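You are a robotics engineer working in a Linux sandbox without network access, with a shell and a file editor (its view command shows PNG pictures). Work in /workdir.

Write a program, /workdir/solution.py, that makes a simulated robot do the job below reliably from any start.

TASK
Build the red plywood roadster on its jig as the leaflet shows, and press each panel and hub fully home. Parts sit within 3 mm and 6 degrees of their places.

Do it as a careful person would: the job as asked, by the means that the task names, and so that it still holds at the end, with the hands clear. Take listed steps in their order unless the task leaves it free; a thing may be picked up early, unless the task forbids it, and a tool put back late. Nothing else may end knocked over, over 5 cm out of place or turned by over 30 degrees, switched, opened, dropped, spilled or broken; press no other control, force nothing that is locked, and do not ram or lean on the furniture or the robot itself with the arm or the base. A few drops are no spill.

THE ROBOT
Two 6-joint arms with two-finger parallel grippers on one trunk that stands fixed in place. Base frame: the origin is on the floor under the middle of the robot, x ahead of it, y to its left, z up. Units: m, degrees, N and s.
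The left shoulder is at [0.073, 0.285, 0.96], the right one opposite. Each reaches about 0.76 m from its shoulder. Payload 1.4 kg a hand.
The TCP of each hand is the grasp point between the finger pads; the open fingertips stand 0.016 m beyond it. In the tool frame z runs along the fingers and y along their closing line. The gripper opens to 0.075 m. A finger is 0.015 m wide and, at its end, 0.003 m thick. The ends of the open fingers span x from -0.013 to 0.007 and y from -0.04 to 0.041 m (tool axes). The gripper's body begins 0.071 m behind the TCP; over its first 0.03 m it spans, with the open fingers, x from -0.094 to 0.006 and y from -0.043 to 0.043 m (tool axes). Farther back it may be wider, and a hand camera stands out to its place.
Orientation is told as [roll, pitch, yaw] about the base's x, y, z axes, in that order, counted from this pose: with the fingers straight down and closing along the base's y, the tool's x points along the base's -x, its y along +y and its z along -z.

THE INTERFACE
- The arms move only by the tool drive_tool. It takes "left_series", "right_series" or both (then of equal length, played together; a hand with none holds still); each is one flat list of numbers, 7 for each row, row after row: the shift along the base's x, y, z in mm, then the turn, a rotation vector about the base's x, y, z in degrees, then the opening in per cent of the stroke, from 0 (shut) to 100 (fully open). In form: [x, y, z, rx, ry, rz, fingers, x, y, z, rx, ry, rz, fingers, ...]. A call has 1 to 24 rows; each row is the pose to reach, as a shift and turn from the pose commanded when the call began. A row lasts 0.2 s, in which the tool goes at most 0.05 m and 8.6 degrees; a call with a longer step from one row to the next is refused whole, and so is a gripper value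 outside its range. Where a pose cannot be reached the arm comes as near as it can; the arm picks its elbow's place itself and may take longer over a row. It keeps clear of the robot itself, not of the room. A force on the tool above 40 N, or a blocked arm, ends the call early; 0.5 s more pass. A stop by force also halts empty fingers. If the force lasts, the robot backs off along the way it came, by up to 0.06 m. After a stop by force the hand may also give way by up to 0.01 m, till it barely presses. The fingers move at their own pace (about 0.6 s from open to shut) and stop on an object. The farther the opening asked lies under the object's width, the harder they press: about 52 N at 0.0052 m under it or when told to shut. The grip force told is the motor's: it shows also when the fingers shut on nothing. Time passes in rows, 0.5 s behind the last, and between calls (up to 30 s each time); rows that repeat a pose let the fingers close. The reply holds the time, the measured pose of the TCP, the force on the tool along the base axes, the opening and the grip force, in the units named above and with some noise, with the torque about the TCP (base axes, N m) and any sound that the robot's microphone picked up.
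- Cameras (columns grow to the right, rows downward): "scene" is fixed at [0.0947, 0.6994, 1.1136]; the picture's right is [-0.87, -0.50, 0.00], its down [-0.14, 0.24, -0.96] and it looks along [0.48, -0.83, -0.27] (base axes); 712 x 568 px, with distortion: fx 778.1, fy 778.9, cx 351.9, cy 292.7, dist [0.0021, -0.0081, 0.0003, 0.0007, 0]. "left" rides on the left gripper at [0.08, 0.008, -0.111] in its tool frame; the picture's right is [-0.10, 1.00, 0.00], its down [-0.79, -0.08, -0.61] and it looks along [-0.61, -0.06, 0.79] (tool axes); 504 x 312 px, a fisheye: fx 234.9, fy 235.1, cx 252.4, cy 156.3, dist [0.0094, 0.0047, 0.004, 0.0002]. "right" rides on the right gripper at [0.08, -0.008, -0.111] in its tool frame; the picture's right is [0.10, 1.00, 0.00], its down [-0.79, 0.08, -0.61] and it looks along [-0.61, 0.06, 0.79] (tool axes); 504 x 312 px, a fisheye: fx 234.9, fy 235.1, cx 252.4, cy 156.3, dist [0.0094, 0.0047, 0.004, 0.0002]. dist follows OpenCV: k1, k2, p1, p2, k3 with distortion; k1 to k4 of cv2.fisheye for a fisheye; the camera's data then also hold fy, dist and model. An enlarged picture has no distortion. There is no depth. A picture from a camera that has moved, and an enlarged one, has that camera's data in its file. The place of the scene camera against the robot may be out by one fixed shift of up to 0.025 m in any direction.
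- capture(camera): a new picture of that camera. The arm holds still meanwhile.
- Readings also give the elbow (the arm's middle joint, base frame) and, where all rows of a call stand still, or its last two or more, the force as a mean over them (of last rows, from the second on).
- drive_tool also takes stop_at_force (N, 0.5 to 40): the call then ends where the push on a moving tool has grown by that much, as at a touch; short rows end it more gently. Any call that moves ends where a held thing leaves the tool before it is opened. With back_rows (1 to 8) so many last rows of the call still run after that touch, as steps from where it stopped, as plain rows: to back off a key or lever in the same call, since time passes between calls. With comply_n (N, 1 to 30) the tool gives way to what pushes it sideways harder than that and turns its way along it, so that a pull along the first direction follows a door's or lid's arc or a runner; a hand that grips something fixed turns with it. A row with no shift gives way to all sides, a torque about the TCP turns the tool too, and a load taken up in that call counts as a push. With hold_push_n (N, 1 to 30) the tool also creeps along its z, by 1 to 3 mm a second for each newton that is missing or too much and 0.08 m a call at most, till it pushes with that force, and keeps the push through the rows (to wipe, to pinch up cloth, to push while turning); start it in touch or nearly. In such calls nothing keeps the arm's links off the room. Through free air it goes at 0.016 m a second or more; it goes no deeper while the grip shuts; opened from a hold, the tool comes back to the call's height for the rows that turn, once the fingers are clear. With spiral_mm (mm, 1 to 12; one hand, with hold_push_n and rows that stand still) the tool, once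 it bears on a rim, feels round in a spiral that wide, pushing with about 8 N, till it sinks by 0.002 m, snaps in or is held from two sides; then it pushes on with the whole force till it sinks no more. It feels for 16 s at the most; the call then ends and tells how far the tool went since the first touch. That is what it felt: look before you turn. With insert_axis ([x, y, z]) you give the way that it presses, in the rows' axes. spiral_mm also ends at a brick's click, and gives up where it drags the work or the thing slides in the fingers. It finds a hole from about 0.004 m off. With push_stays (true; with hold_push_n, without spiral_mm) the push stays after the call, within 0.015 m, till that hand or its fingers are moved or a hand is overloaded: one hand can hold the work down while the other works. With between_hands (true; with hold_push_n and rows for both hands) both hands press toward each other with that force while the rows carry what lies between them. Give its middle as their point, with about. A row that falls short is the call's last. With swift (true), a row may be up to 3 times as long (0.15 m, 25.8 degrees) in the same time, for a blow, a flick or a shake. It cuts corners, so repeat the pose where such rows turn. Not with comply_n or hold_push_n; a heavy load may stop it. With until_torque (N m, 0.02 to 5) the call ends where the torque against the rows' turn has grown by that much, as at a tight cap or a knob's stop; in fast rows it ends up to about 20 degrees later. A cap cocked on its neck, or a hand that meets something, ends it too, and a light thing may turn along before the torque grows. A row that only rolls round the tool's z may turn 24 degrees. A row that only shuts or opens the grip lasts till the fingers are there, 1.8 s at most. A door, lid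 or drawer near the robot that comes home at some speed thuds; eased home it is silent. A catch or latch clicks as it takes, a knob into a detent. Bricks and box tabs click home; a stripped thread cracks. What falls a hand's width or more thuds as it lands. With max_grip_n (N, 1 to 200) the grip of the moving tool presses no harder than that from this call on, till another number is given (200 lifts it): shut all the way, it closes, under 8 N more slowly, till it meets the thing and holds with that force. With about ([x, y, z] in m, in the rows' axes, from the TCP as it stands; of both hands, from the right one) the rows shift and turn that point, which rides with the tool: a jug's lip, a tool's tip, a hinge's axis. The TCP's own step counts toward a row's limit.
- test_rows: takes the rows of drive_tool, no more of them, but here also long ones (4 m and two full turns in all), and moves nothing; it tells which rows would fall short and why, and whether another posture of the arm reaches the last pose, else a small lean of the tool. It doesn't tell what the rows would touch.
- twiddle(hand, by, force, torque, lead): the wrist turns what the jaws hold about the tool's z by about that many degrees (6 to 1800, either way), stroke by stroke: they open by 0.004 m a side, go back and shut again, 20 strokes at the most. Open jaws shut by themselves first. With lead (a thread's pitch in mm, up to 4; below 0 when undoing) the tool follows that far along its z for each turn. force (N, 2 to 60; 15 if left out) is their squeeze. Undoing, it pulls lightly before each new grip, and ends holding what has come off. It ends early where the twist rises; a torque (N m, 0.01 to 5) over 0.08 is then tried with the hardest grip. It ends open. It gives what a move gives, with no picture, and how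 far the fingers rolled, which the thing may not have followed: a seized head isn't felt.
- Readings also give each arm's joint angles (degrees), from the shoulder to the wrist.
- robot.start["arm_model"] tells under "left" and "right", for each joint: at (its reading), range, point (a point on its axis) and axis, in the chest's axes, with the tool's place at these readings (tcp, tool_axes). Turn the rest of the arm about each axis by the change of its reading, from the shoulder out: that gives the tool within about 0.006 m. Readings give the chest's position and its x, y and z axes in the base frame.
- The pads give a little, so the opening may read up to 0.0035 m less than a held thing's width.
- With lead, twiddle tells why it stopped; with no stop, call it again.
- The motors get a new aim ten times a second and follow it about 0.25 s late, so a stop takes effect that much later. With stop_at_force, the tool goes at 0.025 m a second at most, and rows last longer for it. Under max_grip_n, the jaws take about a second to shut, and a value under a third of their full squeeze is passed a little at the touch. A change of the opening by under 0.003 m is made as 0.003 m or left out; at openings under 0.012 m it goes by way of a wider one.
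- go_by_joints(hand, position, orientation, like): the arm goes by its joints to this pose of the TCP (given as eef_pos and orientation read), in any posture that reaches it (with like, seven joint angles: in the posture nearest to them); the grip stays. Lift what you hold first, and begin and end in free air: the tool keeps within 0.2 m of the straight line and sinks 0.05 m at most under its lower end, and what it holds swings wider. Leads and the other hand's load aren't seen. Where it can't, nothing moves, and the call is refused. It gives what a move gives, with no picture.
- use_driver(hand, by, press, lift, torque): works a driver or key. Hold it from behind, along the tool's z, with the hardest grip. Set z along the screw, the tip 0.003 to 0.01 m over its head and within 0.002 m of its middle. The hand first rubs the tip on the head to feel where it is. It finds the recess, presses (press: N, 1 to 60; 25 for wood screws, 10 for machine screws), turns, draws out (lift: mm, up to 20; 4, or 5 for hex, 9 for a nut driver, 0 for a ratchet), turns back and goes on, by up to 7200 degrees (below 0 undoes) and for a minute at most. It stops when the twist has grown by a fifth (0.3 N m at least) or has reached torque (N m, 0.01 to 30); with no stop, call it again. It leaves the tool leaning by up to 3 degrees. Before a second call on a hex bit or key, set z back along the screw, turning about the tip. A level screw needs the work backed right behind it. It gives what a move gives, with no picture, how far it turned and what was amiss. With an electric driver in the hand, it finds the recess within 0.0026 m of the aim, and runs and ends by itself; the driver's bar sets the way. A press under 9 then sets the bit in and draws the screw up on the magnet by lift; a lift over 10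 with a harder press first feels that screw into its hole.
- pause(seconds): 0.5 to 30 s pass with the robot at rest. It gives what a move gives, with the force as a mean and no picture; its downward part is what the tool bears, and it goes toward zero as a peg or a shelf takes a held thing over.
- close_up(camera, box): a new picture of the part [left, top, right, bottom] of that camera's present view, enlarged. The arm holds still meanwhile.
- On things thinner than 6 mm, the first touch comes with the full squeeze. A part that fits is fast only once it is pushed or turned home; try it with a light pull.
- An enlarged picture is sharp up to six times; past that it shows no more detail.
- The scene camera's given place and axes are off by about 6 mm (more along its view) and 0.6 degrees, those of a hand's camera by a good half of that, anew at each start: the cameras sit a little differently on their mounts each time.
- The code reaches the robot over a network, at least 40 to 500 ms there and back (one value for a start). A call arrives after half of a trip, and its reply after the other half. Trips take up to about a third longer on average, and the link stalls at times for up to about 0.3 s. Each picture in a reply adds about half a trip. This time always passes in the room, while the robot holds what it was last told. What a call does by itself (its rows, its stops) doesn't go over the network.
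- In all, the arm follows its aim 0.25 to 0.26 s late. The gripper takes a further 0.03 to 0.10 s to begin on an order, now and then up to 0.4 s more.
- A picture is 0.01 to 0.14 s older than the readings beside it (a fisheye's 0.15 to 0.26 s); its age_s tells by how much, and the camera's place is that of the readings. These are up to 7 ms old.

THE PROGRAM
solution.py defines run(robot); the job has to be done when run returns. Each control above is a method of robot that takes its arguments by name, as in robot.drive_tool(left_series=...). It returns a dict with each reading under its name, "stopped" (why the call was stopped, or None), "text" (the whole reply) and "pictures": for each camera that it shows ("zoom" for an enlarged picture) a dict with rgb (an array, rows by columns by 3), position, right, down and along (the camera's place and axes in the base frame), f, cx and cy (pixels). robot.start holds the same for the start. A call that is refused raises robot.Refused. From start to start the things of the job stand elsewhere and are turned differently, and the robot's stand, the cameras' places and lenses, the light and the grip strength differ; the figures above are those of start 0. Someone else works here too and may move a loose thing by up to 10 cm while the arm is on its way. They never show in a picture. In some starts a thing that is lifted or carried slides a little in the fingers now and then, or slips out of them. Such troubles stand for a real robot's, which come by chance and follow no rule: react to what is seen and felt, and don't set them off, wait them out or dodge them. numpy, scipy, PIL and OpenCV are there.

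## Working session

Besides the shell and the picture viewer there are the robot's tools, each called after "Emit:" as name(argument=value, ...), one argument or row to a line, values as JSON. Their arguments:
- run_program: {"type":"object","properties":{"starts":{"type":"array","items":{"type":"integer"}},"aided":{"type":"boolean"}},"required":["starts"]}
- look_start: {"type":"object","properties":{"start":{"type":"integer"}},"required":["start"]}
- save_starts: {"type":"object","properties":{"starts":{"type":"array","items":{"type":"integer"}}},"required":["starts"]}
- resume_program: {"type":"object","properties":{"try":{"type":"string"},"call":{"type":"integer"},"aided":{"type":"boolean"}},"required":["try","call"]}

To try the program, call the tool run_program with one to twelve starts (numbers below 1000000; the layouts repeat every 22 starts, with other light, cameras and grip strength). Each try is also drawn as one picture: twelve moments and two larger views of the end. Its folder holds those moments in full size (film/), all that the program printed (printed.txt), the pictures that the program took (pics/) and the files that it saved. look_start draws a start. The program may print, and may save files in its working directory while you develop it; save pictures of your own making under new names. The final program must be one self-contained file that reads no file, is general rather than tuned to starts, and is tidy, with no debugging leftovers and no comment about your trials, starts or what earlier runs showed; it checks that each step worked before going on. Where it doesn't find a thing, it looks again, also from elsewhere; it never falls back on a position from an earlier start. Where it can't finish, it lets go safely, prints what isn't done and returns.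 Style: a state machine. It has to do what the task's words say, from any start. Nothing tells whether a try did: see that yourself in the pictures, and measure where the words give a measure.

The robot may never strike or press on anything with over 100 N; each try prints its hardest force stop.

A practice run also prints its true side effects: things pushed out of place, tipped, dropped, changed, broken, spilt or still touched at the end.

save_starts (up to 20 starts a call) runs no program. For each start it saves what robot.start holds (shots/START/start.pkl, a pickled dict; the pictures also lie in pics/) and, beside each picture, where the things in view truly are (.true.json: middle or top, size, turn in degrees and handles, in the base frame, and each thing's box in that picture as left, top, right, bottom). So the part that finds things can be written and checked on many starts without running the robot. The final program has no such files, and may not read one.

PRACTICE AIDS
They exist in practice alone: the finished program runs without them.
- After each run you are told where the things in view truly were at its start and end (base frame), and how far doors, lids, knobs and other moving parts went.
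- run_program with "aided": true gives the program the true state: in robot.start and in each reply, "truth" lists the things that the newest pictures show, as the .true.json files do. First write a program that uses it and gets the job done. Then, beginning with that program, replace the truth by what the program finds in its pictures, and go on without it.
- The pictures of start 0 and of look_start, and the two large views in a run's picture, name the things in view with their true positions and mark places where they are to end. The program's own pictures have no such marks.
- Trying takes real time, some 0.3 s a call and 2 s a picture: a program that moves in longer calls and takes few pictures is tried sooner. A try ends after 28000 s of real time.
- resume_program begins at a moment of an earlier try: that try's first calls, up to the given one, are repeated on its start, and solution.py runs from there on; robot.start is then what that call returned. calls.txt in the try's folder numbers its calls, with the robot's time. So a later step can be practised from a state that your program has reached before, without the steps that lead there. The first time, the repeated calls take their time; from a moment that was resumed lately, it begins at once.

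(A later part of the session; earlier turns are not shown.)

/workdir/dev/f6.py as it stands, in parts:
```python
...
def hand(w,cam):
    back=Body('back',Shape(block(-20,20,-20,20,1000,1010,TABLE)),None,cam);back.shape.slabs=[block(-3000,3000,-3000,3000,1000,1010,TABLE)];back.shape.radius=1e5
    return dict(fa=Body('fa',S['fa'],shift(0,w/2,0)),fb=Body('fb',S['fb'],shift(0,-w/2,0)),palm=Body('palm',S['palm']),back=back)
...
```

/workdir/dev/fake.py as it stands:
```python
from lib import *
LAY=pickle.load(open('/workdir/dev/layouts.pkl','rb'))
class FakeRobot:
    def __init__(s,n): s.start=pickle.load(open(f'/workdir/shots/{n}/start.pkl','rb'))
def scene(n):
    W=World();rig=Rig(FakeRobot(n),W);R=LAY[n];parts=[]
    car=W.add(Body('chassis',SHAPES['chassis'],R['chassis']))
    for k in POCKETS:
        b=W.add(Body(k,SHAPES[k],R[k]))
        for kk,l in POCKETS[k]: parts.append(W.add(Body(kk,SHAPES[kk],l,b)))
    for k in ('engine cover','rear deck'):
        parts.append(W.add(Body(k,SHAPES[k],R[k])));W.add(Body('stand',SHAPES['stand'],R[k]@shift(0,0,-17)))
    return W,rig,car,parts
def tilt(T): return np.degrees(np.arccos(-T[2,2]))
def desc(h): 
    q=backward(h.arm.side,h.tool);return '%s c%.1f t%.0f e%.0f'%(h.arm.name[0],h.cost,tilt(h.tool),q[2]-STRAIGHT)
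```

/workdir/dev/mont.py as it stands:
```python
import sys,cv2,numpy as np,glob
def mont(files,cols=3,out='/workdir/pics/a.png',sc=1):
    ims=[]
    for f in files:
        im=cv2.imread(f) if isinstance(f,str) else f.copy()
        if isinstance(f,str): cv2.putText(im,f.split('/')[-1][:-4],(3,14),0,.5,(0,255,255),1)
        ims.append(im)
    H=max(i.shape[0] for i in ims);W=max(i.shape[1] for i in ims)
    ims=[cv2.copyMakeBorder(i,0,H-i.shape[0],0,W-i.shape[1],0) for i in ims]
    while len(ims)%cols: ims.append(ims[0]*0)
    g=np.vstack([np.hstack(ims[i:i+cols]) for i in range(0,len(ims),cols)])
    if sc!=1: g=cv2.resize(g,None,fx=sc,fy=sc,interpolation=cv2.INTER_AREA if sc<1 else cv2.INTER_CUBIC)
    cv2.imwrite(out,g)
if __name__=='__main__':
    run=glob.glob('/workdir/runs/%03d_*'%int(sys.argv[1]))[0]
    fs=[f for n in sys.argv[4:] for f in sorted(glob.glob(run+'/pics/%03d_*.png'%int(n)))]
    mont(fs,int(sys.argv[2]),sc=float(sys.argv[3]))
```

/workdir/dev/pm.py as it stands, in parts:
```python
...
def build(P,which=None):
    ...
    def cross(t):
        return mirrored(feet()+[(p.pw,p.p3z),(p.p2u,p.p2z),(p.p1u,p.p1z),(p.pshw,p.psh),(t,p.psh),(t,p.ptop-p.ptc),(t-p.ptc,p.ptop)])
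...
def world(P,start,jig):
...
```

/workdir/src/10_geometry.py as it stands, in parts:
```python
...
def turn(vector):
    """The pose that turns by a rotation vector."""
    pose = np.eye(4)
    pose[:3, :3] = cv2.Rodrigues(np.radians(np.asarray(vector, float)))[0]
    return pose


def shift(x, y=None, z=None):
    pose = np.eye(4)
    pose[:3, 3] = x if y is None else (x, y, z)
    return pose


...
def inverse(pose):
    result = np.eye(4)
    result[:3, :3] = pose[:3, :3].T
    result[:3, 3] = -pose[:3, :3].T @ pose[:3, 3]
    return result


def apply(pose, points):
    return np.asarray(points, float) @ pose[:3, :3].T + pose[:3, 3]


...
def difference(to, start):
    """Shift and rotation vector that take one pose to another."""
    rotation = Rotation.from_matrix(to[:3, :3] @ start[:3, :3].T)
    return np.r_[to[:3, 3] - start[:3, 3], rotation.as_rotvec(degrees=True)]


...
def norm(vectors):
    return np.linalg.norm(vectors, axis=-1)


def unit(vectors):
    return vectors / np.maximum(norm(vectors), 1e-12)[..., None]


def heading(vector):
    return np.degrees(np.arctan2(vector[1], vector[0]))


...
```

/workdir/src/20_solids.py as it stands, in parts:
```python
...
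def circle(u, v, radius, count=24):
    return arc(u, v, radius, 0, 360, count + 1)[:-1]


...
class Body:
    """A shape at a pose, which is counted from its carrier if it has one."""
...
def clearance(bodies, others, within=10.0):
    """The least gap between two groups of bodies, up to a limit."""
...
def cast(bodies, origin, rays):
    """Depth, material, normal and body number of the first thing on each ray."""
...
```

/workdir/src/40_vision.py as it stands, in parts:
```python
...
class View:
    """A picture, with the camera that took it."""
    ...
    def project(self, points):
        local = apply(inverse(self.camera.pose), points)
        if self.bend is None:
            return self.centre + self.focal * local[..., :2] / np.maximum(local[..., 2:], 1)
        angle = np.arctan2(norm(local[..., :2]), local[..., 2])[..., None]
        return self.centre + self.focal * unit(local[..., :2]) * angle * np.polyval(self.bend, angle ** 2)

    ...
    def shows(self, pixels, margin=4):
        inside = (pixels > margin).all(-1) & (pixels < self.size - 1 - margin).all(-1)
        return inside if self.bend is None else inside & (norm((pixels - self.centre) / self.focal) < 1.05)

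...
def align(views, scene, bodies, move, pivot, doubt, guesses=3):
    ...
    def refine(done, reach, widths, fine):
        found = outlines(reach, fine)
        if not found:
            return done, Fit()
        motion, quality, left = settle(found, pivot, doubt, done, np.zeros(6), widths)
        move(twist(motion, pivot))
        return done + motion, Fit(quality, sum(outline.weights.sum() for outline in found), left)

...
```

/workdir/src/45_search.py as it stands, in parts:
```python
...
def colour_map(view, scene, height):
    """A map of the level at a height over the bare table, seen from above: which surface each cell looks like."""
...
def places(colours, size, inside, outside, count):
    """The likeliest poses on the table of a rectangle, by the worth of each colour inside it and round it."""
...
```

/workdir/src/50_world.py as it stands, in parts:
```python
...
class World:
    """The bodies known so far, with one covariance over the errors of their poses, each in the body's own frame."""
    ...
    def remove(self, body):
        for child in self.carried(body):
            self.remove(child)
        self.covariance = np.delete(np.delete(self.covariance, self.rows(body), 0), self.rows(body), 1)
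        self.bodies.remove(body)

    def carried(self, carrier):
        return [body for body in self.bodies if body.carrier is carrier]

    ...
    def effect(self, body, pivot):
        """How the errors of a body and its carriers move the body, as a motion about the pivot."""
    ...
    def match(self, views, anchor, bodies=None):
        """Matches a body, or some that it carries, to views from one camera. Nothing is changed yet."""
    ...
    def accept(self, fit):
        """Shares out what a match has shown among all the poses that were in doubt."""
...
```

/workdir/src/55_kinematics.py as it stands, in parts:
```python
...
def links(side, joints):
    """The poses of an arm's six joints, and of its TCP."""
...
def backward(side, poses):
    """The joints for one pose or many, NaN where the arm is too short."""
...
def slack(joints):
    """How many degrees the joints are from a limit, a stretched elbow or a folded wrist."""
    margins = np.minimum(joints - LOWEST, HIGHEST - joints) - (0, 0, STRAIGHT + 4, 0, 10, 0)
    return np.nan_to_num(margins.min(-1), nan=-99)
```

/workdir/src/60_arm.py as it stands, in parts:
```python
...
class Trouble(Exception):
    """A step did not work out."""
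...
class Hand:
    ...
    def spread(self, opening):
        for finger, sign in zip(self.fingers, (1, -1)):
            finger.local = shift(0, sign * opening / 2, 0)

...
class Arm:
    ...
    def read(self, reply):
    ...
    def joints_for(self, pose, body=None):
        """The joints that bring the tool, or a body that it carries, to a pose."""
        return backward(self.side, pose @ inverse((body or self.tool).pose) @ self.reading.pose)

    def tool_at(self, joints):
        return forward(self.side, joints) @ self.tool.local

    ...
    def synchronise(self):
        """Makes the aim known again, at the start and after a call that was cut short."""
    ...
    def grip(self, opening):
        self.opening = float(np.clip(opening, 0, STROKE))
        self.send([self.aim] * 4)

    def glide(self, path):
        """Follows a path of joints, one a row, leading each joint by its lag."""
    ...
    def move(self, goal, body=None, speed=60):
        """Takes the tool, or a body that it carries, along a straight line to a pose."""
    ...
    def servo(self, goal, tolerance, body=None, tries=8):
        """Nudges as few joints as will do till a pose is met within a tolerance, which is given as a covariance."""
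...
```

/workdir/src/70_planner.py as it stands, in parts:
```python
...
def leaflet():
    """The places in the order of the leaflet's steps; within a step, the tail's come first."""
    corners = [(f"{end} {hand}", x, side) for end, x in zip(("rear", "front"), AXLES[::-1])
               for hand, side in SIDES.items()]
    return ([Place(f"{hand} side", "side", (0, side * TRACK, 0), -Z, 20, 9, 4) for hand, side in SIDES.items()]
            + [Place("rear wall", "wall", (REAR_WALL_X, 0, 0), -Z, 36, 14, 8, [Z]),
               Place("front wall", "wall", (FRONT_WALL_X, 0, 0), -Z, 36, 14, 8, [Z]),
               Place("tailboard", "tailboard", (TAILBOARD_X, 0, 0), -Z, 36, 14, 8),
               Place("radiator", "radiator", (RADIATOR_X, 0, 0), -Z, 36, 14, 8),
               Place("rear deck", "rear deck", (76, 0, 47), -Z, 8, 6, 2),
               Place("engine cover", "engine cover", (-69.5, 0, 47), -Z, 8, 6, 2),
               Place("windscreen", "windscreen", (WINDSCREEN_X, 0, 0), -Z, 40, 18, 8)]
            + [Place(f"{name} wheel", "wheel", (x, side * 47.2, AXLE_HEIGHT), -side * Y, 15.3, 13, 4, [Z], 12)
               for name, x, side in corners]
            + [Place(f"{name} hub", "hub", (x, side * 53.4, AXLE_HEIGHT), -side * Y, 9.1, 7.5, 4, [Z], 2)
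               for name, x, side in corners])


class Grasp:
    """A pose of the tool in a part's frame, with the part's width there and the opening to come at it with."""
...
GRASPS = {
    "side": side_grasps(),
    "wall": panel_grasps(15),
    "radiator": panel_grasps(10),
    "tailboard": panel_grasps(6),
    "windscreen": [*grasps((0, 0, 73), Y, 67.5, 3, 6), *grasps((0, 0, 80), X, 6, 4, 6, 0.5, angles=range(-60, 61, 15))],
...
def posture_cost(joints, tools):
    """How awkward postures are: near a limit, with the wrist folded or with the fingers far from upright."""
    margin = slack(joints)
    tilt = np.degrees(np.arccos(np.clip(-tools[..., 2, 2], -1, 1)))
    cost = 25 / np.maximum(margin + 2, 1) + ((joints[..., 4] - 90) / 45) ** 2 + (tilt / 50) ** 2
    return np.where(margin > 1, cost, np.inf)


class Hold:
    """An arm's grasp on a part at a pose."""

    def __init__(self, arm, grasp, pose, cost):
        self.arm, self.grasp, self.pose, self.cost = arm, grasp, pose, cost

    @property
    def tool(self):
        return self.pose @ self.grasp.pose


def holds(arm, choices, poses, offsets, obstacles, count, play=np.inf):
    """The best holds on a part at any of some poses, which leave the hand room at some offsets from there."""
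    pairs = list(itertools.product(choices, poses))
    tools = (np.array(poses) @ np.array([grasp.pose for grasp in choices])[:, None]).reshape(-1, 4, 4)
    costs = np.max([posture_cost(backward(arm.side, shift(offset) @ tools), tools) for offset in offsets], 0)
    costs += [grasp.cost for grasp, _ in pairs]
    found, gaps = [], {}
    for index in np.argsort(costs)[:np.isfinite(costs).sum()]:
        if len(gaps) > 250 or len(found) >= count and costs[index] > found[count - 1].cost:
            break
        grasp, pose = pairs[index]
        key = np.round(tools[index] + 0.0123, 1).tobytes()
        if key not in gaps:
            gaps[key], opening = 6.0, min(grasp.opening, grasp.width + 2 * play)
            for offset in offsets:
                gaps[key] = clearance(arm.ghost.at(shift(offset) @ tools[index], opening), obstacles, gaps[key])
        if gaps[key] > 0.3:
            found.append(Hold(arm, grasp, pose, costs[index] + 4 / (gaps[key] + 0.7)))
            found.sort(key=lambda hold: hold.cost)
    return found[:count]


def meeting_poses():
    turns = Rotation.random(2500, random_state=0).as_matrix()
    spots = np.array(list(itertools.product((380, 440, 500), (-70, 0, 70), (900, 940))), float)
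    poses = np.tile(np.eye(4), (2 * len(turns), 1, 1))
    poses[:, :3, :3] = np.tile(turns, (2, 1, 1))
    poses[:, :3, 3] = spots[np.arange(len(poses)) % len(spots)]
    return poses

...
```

```bash
cd /workdir; python3 - <<'EOF'
p='/workdir/src/70_planner.py';s=open(p).read()
s=s[:s.index("class Hold:")]
s=s.replace("-side * Y, 15.3, 13, 4, [Z], 12)","-side * Y, 15.3, 13, 4, [Z], 36)").replace("-side * Y, 9.1, 7.5, 4, [Z], 2)","-side * Y, 9.1, 7.5, 6.2, [Z], 2)")
s+='''class Hold:
    """An arm's grasp on a part at a pose."""

    def __init__(self, arm, grasp, pose, cost):
        self.arm, self.grasp, self.pose, self.cost = arm, grasp, pose, cost


class Site:
    """Where a part is to be held: at any of some poses, with room for the hand at some offsets from there."""

    def __init__(self, poses, offsets, obstacles, play=np.inf):
        self.poses, self.offsets, self.obstacles, self.play = np.array(poses), offsets, obstacles, play
        self.gaps = {}

    def costs(self, arm, choices):
        tools = self.poses @ np.array([grasp.pose for grasp in choices])[:, None]
        return np.max([posture_cost(backward(arm.side, shift(offset) @ tools), tools) for offset in self.offsets], 0)

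    def crowding(self, arm, grasp, pose):
        tool = pose @ grasp.pose
        key = arm.name, np.round(tool + 0.0123, 1).tobytes()
        if key not in self.gaps:
            gap, opening = 6.0, min(grasp.opening, grasp.width + 2 * self.play)
            for offset in self.offsets:
                gap = clearance(arm.ghost.at(shift(offset) @ tool, opening), self.obstacles, gap)
            self.gaps[key] = gap
        return 4 / (self.gaps[key] + 0.7) if self.gaps[key] > 0.3 else np.inf

    def holds(self, arm, choices, count, source=None):
        """The best holds here; given a source with one pose, only with grasps that also serve there."""
        costs = self.costs(arm, choices) + [[grasp.cost] for grasp in choices]
        costs = costs + source.costs(arm, choices) if source else costs
        found, tried, taken = [], len(self.gaps), set()
        for index in np.argsort(costs, axis=None)[:np.isfinite(costs).sum()]:
            row, column = divmod(index, len(self.poses))
            if len(self.gaps) > tried + 300 or len(found) >= count and costs[row, column] > found[count - 1].cost - 0.6:
                break
            grasp, pose = choices[row], self.poses[column]
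            if row in taken:
                continue
            cost = costs[row, column] + (source.crowding(arm, grasp, source.poses[0]) if source else 0)
            cost += self.crowding(arm, grasp, pose) if np.isfinite(cost) else 0
            if np.isfinite(cost):
                taken.add(row)
                found = sorted(found + [Hold(arm, grasp, pose, cost)], key=lambda hold: hold.cost)
        return found[:count]


def meeting_poses():
    turns = Rotation.random(3000, random_state=0).as_matrix()
    spots = np.array(list(itertools.product((390, 440, 490), (-60, 0, 60), (910, 950))), float)
    poses = np.tile(np.eye(4), (len(turns), 1, 1))
    poses[:, :3, :3], poses[:, :3, 3] = turns, spots[np.arange(len(poses)) % len(spots)]
    return poses


MEETING_POSES, HANDOVER_COST, BACK_OFF = meeting_poses(), 3.0, 50.0


def meeting(part, given, taken, obstacles):
    """The best hold in the air for one arm to take a part from the other, if the two grasps leave each other room."""
    pair, gap = (given, taken), 20.0
    for backs in ((0, 0), (0, 20), (20, 0), (0, BACK_OFF), (BACK_OFF, 0)):
        gap = clearance(*[hold.arm.ghost.at(hold.grasp.pose @ shift(0, 0, -back), hold.grasp.opening)
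                          for hold, back in zip(pair, backs)], gap)
    if gap < 6:
        return None
    poses = MEETING_POSES @ shift(-(given.grasp.pose[:3, 3] + taken.grasp.pose[:3, 3]) / 2)
    costs = 40 / gap + sum(Site(poses, [0 * Z], []).costs(hold.arm, [hold.grasp])[0] for hold in pair)
    for index in np.argsort(costs)[:min(12, np.isfinite(costs).sum())]:
        bones, bodies, free = [], [Body(part.name, part.shape, poses[index])], True
        for hold in pair:
            tool = poses[index] @ hold.grasp.pose
            free &= slack(backward(hold.arm.side, tool @ shift(0, 0, -BACK_OFF))) > 5
            joints = links(hold.arm.side, backward(hold.arm.side, tool))[2:5, :3, 3]
            bones.append(np.vstack([np.linspace(a, b, 8) for a, b in itertools.pairwise(joints)]))
            bodies += hold.arm.ghost.at(tool, hold.grasp.opening)
        if free and norm(bones[0][:, None] - bones[1]).min() > 130 and clearance(bodies, obstacles, 30) >= 30:
            return Hold(taken.arm, taken.grasp, poses[index], costs[index] + HANDOVER_COST)
    return None


def route_cost(route):
    return sum(hold.cost for hold in route) if route and all(route) else np.inf


def handovers(part, starts, ends, obstacles, limit=40):
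    """Routes from some holds to others of the other arm, over a meeting in the air."""

    def promise(pair):
        first, second = (apply(hold.grasp.pose, (-30, 0, -60)) for hold in pair)
        return pair[0].cost + pair[1].cost + ((max(norm(first - second), 1) - 170) / 45) ** 2

    pairs = sorted(itertools.product(starts, ends), key=promise)
    routes = [[start, meeting(part, start, end, obstacles), end] for start, end in pairs[:limit]]
    return sorted(filter(all, routes), key=route_cost)


def best_route(rig, part, source, target, held=None):
    """The holds by which a part gets from its source, or from a present hold, to its target."""
    choices, routes = GRASPS[part.name], []
    for arm in [held.arm] if held else rig.arms:
        for end in target.holds(arm, [held.grasp] if held else choices, 1, source):
            routes.append([held or Hold(arm, end.grasp, part.pose, 0), end])
    for steps, bar in ((1, 11), (2, 30)):
        if min(map(route_cost, routes), default=np.inf) < bar:
            break
        for arm in [held.arm] if held else rig.arms:
            starts, other = [held] if held else source.holds(arm, choices, 8), rig.other(arm)
            ends = target.holds(other if steps == 1 else arm, choices, 60) if starts else []
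            if steps == 1:
                routes += handovers(part, starts, ends, target.obstacles)[:1]
            elif ends:
                middles = [Hold(other, grasp, None, grasp.cost) for grasp in choices[::max(1, len(choices) // 150) | 1]]
                for first in handovers(part, starts, middles, target.obstacles)[:5]:
                    for second in handovers(part, first[2:], ends, target.obstacles, 15)[:1]:
                        routes.append(first[:2] + second[1:])
    return min(routes, key=route_cost, default=None)
'''
open(p,'w').write(s)
EOF
cat > dev/p2.py <<'EOF'
from fake import *
for n in map(int,sys.argv[1:]):
    W,rig,car,parts=scene(n);print('layout',n,car.pose[:2,3].round())
    for pl in leaflet():
        t=time.time();w=pl.way;best=[]
        obs=lambda p:[b for b in W.scene if b is not p and b.shape.slabs[0].face!=HAND]
        C=[(min([h.cost for a in rig.arms for h in Site([p.pose],[0*Z,20*Z,45*Z],obs(p)).holds(a,GRASPS[pl.kind],1)]+[99]),p) for p in parts if p.name==pl.kind]
        p=min(C,key=lambda c:c[0])[1]
        src=Site([p.pose],[0*Z,20*Z,45*Z],obs(p));tg=Site(car.pose@np.array(pl.poses),[-w*pl.loose,-w*(pl.entry+4),-w*(pl.entry+4)+40*Z],obs(p),0 if pl.kind=='hub' else 3)
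        r=best_route(rig,p,src,tg)
        def d(h):
            T=h.pose@h.grasp.pose;q=backward(h.arm.side,T);return '%s c%.1f t%.0f e%.0f w%.0f'%(h.arm.name[0],h.cost,tilt(T),q[2]-STRAIGHT,h.grasp.width)
        if not r or len(r)>2 or route_cost(r)>7: print('  %-18s'%pl.name,'%.1f'%route_cost(r),' > '.join(map(d,r or [])),'(%.1fs)'%(time.time()-t),flush=True)
        parts.remove(p);p.carrier=car;p.local=pl.poses[0]
EOF
cd dev; (python3 p2.py 0 2 3 > /tmp/a.txt &  python3 p2.py 7 13 19 > /tmp/b.txt; wait); cat /tmp/a.txt /tmp/b.txt
```

```text
layout 0 [508. -51.]
layout 2 [558. 100.]
  left side          19.6 l c3.5 t30 e37 w54 > r c11.9 t66 e87 w6 > r c4.1 t50 e48 w6 (1.3s)
  right side         17.1 l c4.5 t45 e47 w51 > r c9.5 t52 e120 w6 > r c3.1 t30 e40 w6 (1.2s)
  rear deck          10.1 r c0.0 t55 e40 w68 > r c10.1 t55 e27 w68 (0.2s)
  engine cover       9.5 r c0.0 t50 e23 w64 > r c9.5 t50 e69 w64 (0.4s)
  rear left hub      22.7 r c1.2 t0 e86 w6 > l c16.8 t60 e83 w6 > l c4.7 t40 e63 w6 (1.2s)
  rear right hub     7.7 l c0.0 t40 e39 w6 > l c7.7 t40 e42 w6 (0.5s)
layout 3 [ 458. -101.]
layout 7 [558.   0.]
  left side          20.6 l c4.2 t35 e44 w61 > r c6.9 t30 e92 w6 > l c7.1 t35 e98 w6 > l c2.4 t20 e56 w6 (3.7s)
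  right side         20.0 l c4.0 t55 e57 w54 > r c13.0 t62 e108 w6 > r c3.0 t40 e88 w6 (1.4s)
  rear left wheel    10.2 l c0.0 t65 e14 w6 > l c10.2 t35 e20 w6 (4.1s)
  rear left hub      22.6 r c1.5 t10 e91 w6 > l c16.1 t54 e69 w6 > l c5.0 t40 e43 w6 (1.2s)
  rear right hub     7.5 r c0.0 t35 e98 w6 > r c7.5 t35 e29 w6 (0.7s)
  front left hub     7.1 r c0.0 t25 e96 w6 > r c7.1 t25 e39 w6 (0.7s)
layout 13 [508. 100.]
  left side          18.7 l c3.4 t30 e42 w54 > r c11.8 t59 e91 w6 > r c3.5 t40 e48 w6 (1.4s)
  right side         20.2 l c4.0 t55 e68 w54 > r c13.0 t62 e108 w6 > r c3.3 t40 e73 w6 (1.3s)
  rear deck          9.7 r c0.0 t50 e78 w72 > r c9.7 t50 e45 w72 (0.3s)
  engine cover       9.6 r c0.0 t50 e35 w72 > r c9.6 t50 e86 w72 (0.4s)
layout 19 [ 558. -101.]
  left side          22.4 l c4.3 t45 e51 w61 > r c7.1 t29 e95 w6 > l c7.9 t34 e89 w6 > l c3.0 t30 e46 w6 (2.3s)
  right side         20.3 l c4.3 t55 e40 w54 > r c13.0 t62 e108 w6 > r c3.1 t40 e105 w6 (0.8s)
  rear wall          7.6 l c0.0 t60 e124 w30 > l c7.6 t60 e31 w30 (0.1s)
  engine cover       7.2 r c0.0 t45 e41 w60 > r c7.2 t45 e103 w60 (0.3s)
  rear left hub      8.3 r c0.0 t40 e84 w6 > r c8.3 t40 e41 w6 (0.8s)
```

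```bash
cd /workdir; cat >> src/45_search.py <<'EOF'


class Look:
    """What a thing looks like from above: a rectangle at a height, and the worth of each colour in and round it."""

    def __init__(self, size, height, base, support, inside, outside):
        self.size, self.height, self.base, self.support = size, TABLE_HEIGHT + height, base, support
        self.inside, self.outside = {TABLE: -1, **inside}, {TABLE: 1, **outside}


LOOKS = {
    "chassis": Look((236, 72), FLOOR_HEIGHT, FLOOR_HEIGHT, 120, {PALE: 1, WHITE: 0.6, BEECH: 0.3, BURNT: 0.3},
                    {PALE: -1, WHITE: -1, BEECH: 0.3, BURNT: 0.3}),
    "wheel rack": Look((112, 220), 16, 0, 150, {BEECH: 1, BURNT: 0.9, PALE: 0.5, BLACK: 0.9}, {BEECH: -0.5}),
    "panel rack": Look((104, 210), 18, 0, 200, {BEECH: 1, BURNT: 0.9, PALE: 0.6, RED: 0.5, BLACK: 0.5}, {BEECH: -0.5}),
    "side rack": Look((70, 260), 18, 0, 150, {RED: 1.6, BEECH: 0.7, BURNT: 0.6, PALE: 0.3},
                      {BEECH: -0.5, RED: -0.5, WHITE: -0.3}),
    "engine cover": Look((89, 56), 20, STAND_HEIGHT + 3, 45, {RED: 1, WHITE: 1, PALE: 0.5, BURNT: 0.2},
                         {RED: -1, WHITE: -1, BEECH: -0.5}),
    "rear deck": Look((80, 56), 20, STAND_HEIGHT + 3, 45, {RED: 1, BLACK: 0.6, BURNT: 0.4},
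                      {RED: -1, WHITE: -1, BEECH: -0.5}),
}
EOF
cat > src/80_cell.py <<'EOF'
# -------------------------------------------------------------------------------------------------------------- cell

RESTS = {name: backward(side, shift(330, 430 * side, 1000) @ DOWN) for name, side in SIDES.items()}
OUTLOOKS = [(390, 340, 1000, 0), (420, 340, 1010, 22), (400, 200, 990, 20), (430, 430, 970, 12), (480, 260, 960, 35)]
GOOD_FIT = 0.45


def report(*words):
    print(*words)


class Cell:
    """The robot in its workplace: free travel, and looking at things."""

    def __init__(self, robot):
        self.world = World()
        self.rig = Rig(robot, self.world)
        self.found = {}

    def obstacles(self, *exempt):
        """Everything but the hands, what they hold, and some more bodies."""
        riding = [body for arm in self.rig.arms for body in arm.hand.bodies + arm.load]
        return [body for body in self.world.scene if body not in riding and body not in exempt]

    def travel(self, arm, goal):
        """Takes an arm through free air to some joints, by a bow that keeps it clear of everything."""
        if slack(goal) < -3:
            raise Trouble(f"the {arm.name} arm cannot reach that far")
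        if not arm.in_step:
            arm.synchronise()
        other = self.rig.other(arm)
        obstacles = self.obstacles() + other.hand.bodies + other.load
        load = [Body(body.name, body.shape, body.local, arm.ghost.tool) for body in arm.load]
        shares = np.linspace(0, 1, int(np.abs(goal - arm.joints).max() / 2.2) + 7)[1:, None]
        homeward = RESTS[arm.name] - (arm.joints + goal) / 2
        bows = [-lift * np.eye(6)[1] for lift in (0, 4, 8, 14, 22)] + [share * homeward for share in (0.4, 0.7, 1)]

        def gap(joints, within):
            return clearance(arm.ghost.at(arm.tool_at(joints), arm.width) + load, obstacles, within)

        wanted = np.minimum(gap(arm.joints, 30) + 120 * shares, gap(goal, 30) + 120 * (1 - shares)).clip(0, 30) - 2
        options = []
        for bow in bows:
            ahead = np.clip((shares - 0.12) / 0.76, 0, 1) if bow.any() else shares
            path = arm.joints + ahead * (goal - arm.joints) + bow * np.minimum(1, 4 * np.minimum(shares, 1 - shares))
            lack = max(want - gap(joints, want) for joints, want in zip(path, wanted[:, 0]))
            options.append((lack + 100 * (slack(path).min() < min(slack(goal), slack(arm.joints), 1) - 1), path))
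            if options[-1][0] <= 0:
                break
        arm.glide(min(options, key=lambda option: option[0])[1][::-2][::-1])

    def rest(self, arm):
        if np.abs(arm.joints - RESTS[arm.name]).max() > 4:
            self.travel(arm, RESTS[arm.name])

    def recognise(self, views, anchor, bodies=None, least=GOOD_FIT):
        """Matches a body to views, and takes the result over if it is good."""
        fit = self.world.match(views, anchor, bodies)
        fit.good = fit.quality >= least and fit.support >= 12
        if fit.good:
            self.world.accept(fit)
        return fit

    def group(self, body):
        return [body] + self.world.carried(body)

    def calibrate(self, arm):
        """Finds how the camera sits on its mount, from the fingers that it sees."""
        for opening, depth in ((STROKE, -30), (34, -12), (12, -12)):
            arm.grip(opening)
            corners = [(7, side * (opening / 2 + 8), z) for side in (-1, 1) for z in (FINGERTIP + 3, depth)]
            self.recognise([arm.view(apply(arm.tool.pose, corners))], arm.jaws, arm.hand.fingers, 0.35)

    def suppose(self, kind, pose):
        body = self.world.add(Body(kind, SHAPES[kind], pose), (9, 9, 0.5), (0.1, 0.1, 4))
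        for name, local in POCKETS.get(kind, ()):
            self.world.add(Body(name, SHAPES[name], local, body), 0.4, 0.8)
        return body

    def discover(self, view, kind):
        """Looks for a thing on the table in a wide view."""
        look, trials = LOOKS[kind], []
        for spot in places(colour_map(view, self.world.scene, look.height), look.size, look.inside, look.outside, 3):
            for half_turn in (0, 180):
                body = self.suppose(kind, spot @ shift(0, 0, look.base) @ turn(half_turn * Z))
                fit = self.world.match([view], body, self.group(body))
                trials += [(fit, body.pose)] if fit.support > look.support else []
                self.world.remove(body)
            if any(fit.quality > 0.65 for fit, _ in trials):
                break
        fit, pose = max(trials, key=lambda trial: trial[0].quality, default=(Fit(), None))
        if fit.quality > 0.53:
            fit.anchor = self.found[kind] = self.suppose(kind, pose)
            self.world.accept(fit)

    def survey(self):
        """Finds the chassis, the racks and the covers, from as many outlooks as it takes."""
        for number, (x, y, z, tilt) in enumerate(OUTLOOKS):
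            for arm in self.rig.arms[::-1]:
                if number == 0 or len(self.found) < len(LOOKS):
                    self.travel(arm, arm.joints_for(shift(x, y * arm.side, z) @ turn(-tilt * Y) @ DOWN))
                    arm.grip(12)
                    view = arm.view()
                    for body in self.found.values():
                        self.recognise([view], body, self.group(body), 0.55)
                    for kind in LOOKS:
                        if kind not in self.found and (kind == "chassis" or "chassis" in self.found):
                            self.discover(view, kind)
                if number == 0:
                    self.calibrate(arm)
        if len(self.found) < len(LOOKS):
            raise Trouble("not found: " + ", ".join(kind for kind in LOOKS if kind not in self.found))
EOF
cat > dev/wrap.py <<'EOF'


# ================================================================ development wrapper
import pickle, sys, types, os, time, traceback, json
np.set_printoptions(precision=2, suppress=True, linewidth=200)
_m = types.ModuleType('solmod'); sys.modules['solmod'] = _m
for _k, _v in list(globals().items()):
    if isinstance(_v, type) and _v.__module__ == Body.__module__ and _v.__module__ != 'builtins' or _k in ('Body','Shape'):
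        setattr(_m, _k, _v)
_CLS = {k: v for k, v in globals().items() if isinstance(v, type) and getattr(v, '__module__', 0) == Body.__module__ and not k.startswith('_')}
class _Proxy:
    def __init__(s, r, n): s.r, s.n, s.start, s.Refused, s.t = r, n, r.start, r.Refused, 0
    def __getattr__(s, name):
        def f(**k):
            r = getattr(s.r, name)(**k); s.n += 1; s.t = r.get('time', s.t); s.last = r
            extra = [l for l in r['text'].splitlines() if not l.startswith(('time', 'left_', 'right_', 'chest', 'taken')) and 'f, cx and cy' not in l and 'joints allow' not in l]
            if extra or r['stopped']: log('!!', name, r['stopped'], extra)
            return r
        return f
class _P(pickle.Pickler):
    def persistent_id(s, o):
        if isinstance(o, _Proxy): return ('robot',)
        if isinstance(o, type) and _CLS.get(o.__name__) is o: return ('cls', o.__name__)
        if isinstance(o, Shape):
            for k, v in SHAPES.items():
                if v is o: return ('shape', k)
class _U(pickle.Unpickler):
    def persistent_load(s, p):
        return _R if p[0] == 'robot' else SHAPES[p[1]] if p[0] == 'shape' else _CLS[p[1]]
_LOG = open('log.txt', 'w'); _T0 = time.time(); _DATA = []
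def log(*w):
    _LOG.write('[%d %.0fs] ' % (_R.n, time.time() - _T0) + ' '.join(('%.2f' % x) if isinstance(x, float) else str(x) for x in w) + '\n'); _LOG.flush()
def _overlay(view, scene, bodies, im, col):
    o = view.camera.pose[:3, 3]; sc = im.shape[1] / view.size[0]
    pts = np.vstack([apply(b.pose, b.shape.points[::2]) for b in bodies]); px = view.project(pts); k = view.shows(px, 0)
    pts, px = pts[k], px[k]; k = cast(scene, o, unit(pts - o))[0] > norm(pts - o) - .4
    for u, v in px[k]: cv2.circle(im, (int(((u + .5) * sc - .5) * 16), int(((v + .5) * sc - .5) * 16)), 10, col, -1, cv2.LINE_AA, 4)
_vinit = View.__init__
def _vi(s, picture, camera):
    _vinit(s, picture, camera); s.n = _R.n
View.__init__ = _vi
_rec = Cell.recognise
def _recognise(s, views, anchor, bodies=None, *a, **k):
    before = inverse(views[0].camera.pose) @ anchor.pose; t = time.time()
    if OPT.get('dump'): _P(open('m%04d_%s.pkl' % (_R.n, anchor.name[:5].replace(' ', '')), 'wb')).dump((s.world, views, anchor, bodies))
    fit = _rec(s, views, anchor, bodies, *a, **k)
    d = np.zeros(6); sd = d
    if fit.doubt is not None:
        ab = shift(fit.pivot); d = difference(fit.camera.pose @ fit.seen @ inverse(before) @ inverse(fit.camera.pose) @ ab, ab); sd = np.sqrt(np.diag(fit.doubt))
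    log('  see', anchor.name, 'F' if views[0].bend is not None else 'Z', 'q%.2f s%.0f' % (fit.quality, fit.support), '' if fit.good else 'BAD', d.round(1), 'sd', sd.round(1), '%.1fs' % (time.time() - t))
    arm = [a for a in s.rig.arms if a.camera is views[0].camera][0]
    if fit.good: _DATA.append((_R.n, arm.name, anchor.name, arm.joints.copy(), arm.reading.pose, arm.tool.local.copy(), fit.seen, arm.camera.local.copy()))
    for v in views:
        if not hasattr(v, 'im'): v.im = cv2.resize(np.clip(v.rgb[:, :, ::-1], 0, 255).astype('u1'), None, fx=2 if v.bend is not None else 1.25, fy=2 if v.bend is not None else 1.25, interpolation=cv2.INTER_CUBIC)
        _overlay(v, s.world.scene, bodies or [anchor], v.im, (255, 0, 255) if not fit.good else (0, 255, 255) if anchor.carrier is None else (0, 255, 0))
        cv2.imwrite('v%04d.jpg' % v.n, v.im)
    return fit
Cell.recognise = _recognise
_servo = Arm.servo
def _sv(s, goal, tol, body=None, *a, **k):
    n = _R.n; e0 = difference(goal, (body or s.tool).pose); r = _servo(s, goal, tol, body, *a, **k)
    log('  servo', s.name[0], e0.round(1), '->', difference(goal, (body or s.tool).pose).round(1), 'n', _R.n - n, 'r %.1f' % r); return r
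Arm.servo = _sv
_send = Arm.send
def _sd(s, aims, **k):
    q0 = s.joints; _send(s, aims, **k); _DATA.append((_R.n, s.name, 'send', q0, np.array(aims), s.joints, s.force))
Arm.send = _sd
def report(*w): log(*w); OPT.get('quiet') or print(*w)
_run = run
def run(robot):
    global _R
    _R = _Proxy(robot, 0); job = None
    try:
        if OPT.get('ck'):
            n, job = _U(open(OPT['ck'], 'rb')).load(); _R.n = n
            for a in job.rig.arms: a.lens.camera = a.camera
        else: job = Job(_R)
        step = Job.step
        def st(s):
            _P(open('ck%04d.pkl' % _R.n, 'wb')).dump((_R.n, s)); log('STATE', s.state, s.place.name if getattr(s, 'place', None) else '', 't=%.0f' % _R.t)
            if OPT.get('until') and eval(OPT['until']): raise SystemExit
            step(s)
        Job.step = st
        if 'experiment' in globals(): experiment(job)
        else: job.run()
    except SystemExit: pass
    except Exception: log(traceback.format_exc()); print(traceback.format_exc()[-900:])
    if job: _P(open('ck%04d_end.pkl' % _R.n, 'wb')).dump((_R.n, job))
    pickle.dump(_DATA, open('data.pkl', 'wb')); log('END'); print('calls', _R.n, 'real %.0f' % (time.time() - _T0), 'sim', _R.t)
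EOF
cat > build.sh <<'EOF'
#!/bin/bash
# build.sh final | build.sh "dict(ck=..., until=...)" [experiment.py]
cd /workdir
python3 - "$@" <<'PY'
import sys,glob
src='\n\n'.join(open(f).read().strip('\n')+'\n' for f in sorted(glob.glob('src/*.py')))
if sys.argv[1]!='final':
    src+='\nOPT = '+sys.argv[1]+'\n'+(open(sys.argv[2]).read() if len(sys.argv)>2 else '')+open('dev/wrap.py').read()
compile(src,'solution.py','exec');open('solution.py','w').write(src)
PY
EOF
chmod +x build.sh
cat > src/90_job.py <<'EOF'
# --------------------------------------------------------------------------------------------------------------- job

HOVER, LIFT = 4.0, 45.0


class Job(Cell):
    """The state machine. Each state is a method that returns the name of the next one."""

    def __init__(self, robot):
        super().__init__(robot)
        self.state, self.places = "begin", leaflet()
        self.stock, self.built = [], {}
        self.place = self.part = self.route = None

    def run(self):
        while self.state:
            self.step()

    def step(self):
        self.state = getattr(self, self.state)()

    @property
    def car(self):
        return self.found["chassis"]

    def source(self, part):
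        return Site([part.pose], [0 * Z, 20 * Z, LIFT * Z], self.obstacles(part))

    def target(self):
        place, axes = self.place, self.car.pose[:3, :3]
        before = -axes @ place.way * (place.entry + HOVER)
        return Site(self.car.pose @ np.array(place.poses), [-axes @ place.way * place.loose, before, before + 35 * Z],
                    self.obstacles(self.part), 0 if place.kind == "hub" else 3)

    def begin(self):
        for arm in self.rig.arms:
            arm.synchronise()
        self.survey()
        for kind, body in self.found.items():
            if kind in POCKETS:
                self.stock += self.world.carried(body)
            elif kind != "chassis":
                self.stock.append(body)
                self.world.add(Body("stand", SHAPES["stand"], body.pose @ shift(0, 0, -STAND_HEIGHT - 3)))
            report(kind, body.pose[:3, 3].round(), round(heading(body.pose[:, 0]), 1))
        return "choose"

    def choose(self):
        self.place = next((place for place in self.places if place not in self.built), None)
        if self.place is None:
            return "finish"
        options = []
        for self.part in [part for part in self.stock if part.name == self.place.kind]:
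            route = best_route(self.rig, self.part, self.source(self.part), self.target())
            options.append((route_cost(route), self.part, route))
        cost, self.part, self.route = min(options, key=lambda option: option[0])
        report(self.place.name, round(cost, 1), [hold.arm.name for hold in self.route])
        return "pick"

    def watch(self, arm, landmark, part, points, wide=True):
        """Looks at a part and the landmark near it, first widely and then closely. Tells the part's last fit."""
        for view in ([arm.view()] if wide else []) + [None]:
            view = view or arm.view(points())
            if landmark:
                self.recognise([view], landmark, [body for body in self.group(landmark)])
            fit = self.recognise([view], part)
        return fit

    def around(self, pose, size):
        return apply(pose, np.array(list(itertools.product((-size, size), repeat=3))))

    def take(self, arm, grasp, way, landmark):
        """Brings the open fingers round the part along a way, and shuts them on it."""
        part = self.part

        def goal(back):
            return shift(-way * back) @ part.pose @ grasp.pose

        def focus():
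            return self.around(goal(-5), 22)

        def tolerance(along):
            return spread((along, (grasp.opening - grasp.width) / 4, along), (2, 3, 2), arm.tool.pose)

        arm.grip(grasp.opening)
        self.travel(arm, arm.joints_for(goal(LIFT)))
        self.watch(arm, landmark, part, focus)
        arm.move(goal(22))
        self.watch(arm, landmark, part, focus, False)
        arm.servo(goal(20), tolerance(3))
        arm.move(goal(0), speed=30)
        arm.servo(goal(0), spread((1.2, 0.9, 1.2), (1.5, 2, 1.5), arm.tool.pose))
        self.watch(arm, landmark, part, focus, False)
        arm.servo(goal(0), spread((1.2, 0.9, 1.2), (1.5, 2, 1.5), arm.tool.pose))
        arm.grip(0)
        report("width", arm.width, grasp.width)
        local = inverse(arm.tool.pose) @ part.pose
        axis = local[:3, :3] @ grasp.pose[:3, 1]
        local = turn(np.degrees(np.cross(axis, Y))) @ local
        local = shift(0, -apply(local, grasp.pose[:3, 3])[1], 0) @ local
        self.world.put(part, arm.tool, arm.tool.pose @ local, 0.05, 0.05)
        link = self.world.effect(part, arm.tool.pose[:3, 3])[:, self.world.rows(part)]
        link = np.linalg.inv(link)
        rows = self.world.rows(part)
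        self.world.covariance[rows, rows] += link @ spread((1.0, 0.2, 1.0), (0.7, 2, 0.7), arm.tool.pose) @ link.T

    def pick(self):
        arm, grasp = self.route[0].arm, self.route[0].grasp
        self.rest(self.rig.other(arm))
        self.take(arm, grasp, -Z, self.part.carrier)
        self.stock.remove(self.part)
        arm.move(shift(0, 0, 20) @ arm.tool.pose, speed=30)
        arm.move(shift(0, 0, LIFT - 20) @ arm.tool.pose)
        self.watch(arm, None, self.part, lambda: self.part.probes)
        return "carry"

    def carry(self):
        arm, planned = self.route[0].arm, self.route[0].grasp
        held = Hold(arm, Grasp(inverse(self.part.local), planned.width, (planned.opening - planned.width) / 2, 0), None, 0)
        report("held off plan by", difference(held.grasp.pose, planned.pose))
        self.route = best_route(self.rig, self.part, None, self.target(), held)
        report([hold.arm.name for hold in self.route], route_cost(self.route))
        return "offer" if len(self.route) == 2 else "hand_over"

    def seat(self, height):
        """The part's pose at a height before its home."""
        return self.car.pose @ shift(-self.place.way * height) @ self.home

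    def offer(self):
        arm, place, part = self.route[0].arm, self.place, self.part
        self.home = min(place.poses, key=lambda pose: norm(difference(self.car.pose @ pose, self.route[-1].pose)))
        self.rest(self.rig.other(arm))
        self.travel(arm, arm.joints_for(shift(0, 0, 35) @ self.seat(place.entry + HOVER), part))
        self.watch(arm, self.car, part, lambda: part.probes)
        arm.move(self.seat(place.entry + HOVER + 2), part)
        for wide in (True, False, False):
            self.watch(arm, self.car, part, lambda: np.vstack([part.probes, apply(self.seat(0), part.shape.probes)]), wide)
            arm.servo(self.seat(place.entry + HOVER), spread((0.6, 0.6, 1.5), (1.2, 0.8, 0.6)), part)
        return "insert"

    def finish(self):
        return None


def run(robot):
    Job(robot).run()
EOF
./build.sh "dict(until='s.state==\"insert\"')"
```

```text
(no output)
```

Emit:
run_program(
  starts=[0],
)

```text
start 0: the program ran to its end; ended at 132 s after 76 calls; force stops 0; side effects: big side is still touched; picture: runs/012_start0/film.png
truly, at the start (base frame, m): black road wheel middle [0.416, -0.23, 0.775], turned -89.0 degrees; black road wheel middle [0.417, -0.32, 0.775], turned -89.0 degrees; black road wheel middle [0.458, -0.229, 0.775], turned -89.0 degrees; black road wheel middle [0.459, -0.319, 0.775], turned -89.0 degrees; red body side middle [0.579, 0.184, 0.767], turned -164.0 degrees; red body side middle [0.619, 0.196, 0.767], turned -164.0 degrees; black radiator middle [0.416, 0.25, 0.775], turned -98.0 degrees; red tailboard middle [0.403, 0.151, 0.775], turned -98.0 degrees; pale cross wall middle [0.454, 0.244, 0.775], turned -98.0 degrees; pale cross wall middle [0.44, 0.145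, 0.775], turned -98.0 degrees; big windscreen middle [0.491, 0.189, 0.791], turned -98.0 degrees; striped engine cover middle [0.678, -0.229, 0.757], turned -111.0 degrees; red rear deck middle [0.543, -0.265, 0.757], turned -67.0 degrees; pale hub middle [0.374, -0.186, 0.76], turned 91.0 degrees; pale hub middle [0.374, -0.246, 0.76], turned 91.0 degrees; pale hub middle [0.375, -0.306, 0.76], turned 91.0 degrees
truly, at the end (base frame, m): black road wheel middle [0.416, -0.23, 0.775], turned -89.0 degrees; black road wheel middle [0.417, -0.32, 0.775], turned -89.0 degrees; black road wheel middle [0.458, -0.229, 0.775], turned -89.0 degrees; black road wheel middle [0.459, -0.319, 0.775], turned -89.0 degrees; red body side middle [0.515, -0.019, 0.81], turned -90.0 degrees; red body side middle [0.618, 0.196, 0.767], turned -164.0 degrees; black radiator middle [0.416, 0.25, 0.775], turned -98.0 degrees; red tailboard middle [0.403, 0.151, 0.775], turned -98.0 degrees; pale cross wall middle [0.454, 0.244, 0.775], turned -98.0 degrees; pale cross wall middle [0.44, 0.145, 0.775], turned -98.0 degrees; big windscreen middle [0.491, 0.189, 0.791], turned -98.0 degrees; striped engine cover middle [0.678, -0.229, 0.757], turned -111.0 degrees; red rear deck middle [0.543, -0.265, 0.757], turned -67.0 degrees; pale hub middle [0.374, -0.186, 0.76], turned 91.0 degrees; pale hub middle [0.374, -0.246, 0.76], turned 91.0 degrees; pale hub middle [0.375, -0.306, 0.76], turned 91.0 degrees
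chassis [506. -54. 766.] -0.0
wheel rack [ 415. -279.  740.] 0.8
rear deck [ 542. -269.  757.] 22.6
panel rack [446. 192. 740.] -7.8
side rack [598. 187. 740.] 16.6
engine cover [ 676. -232.  757.] -20.0
left side 4.0 ['left', 'left']
width 5.1000000000000005 6
held off plan by [-0.53 -0.   -0.9  -0.    0.54  0.  ]
['left', 'left'] 1.554369181907177
calls 76 real 107 sim 131.7
```

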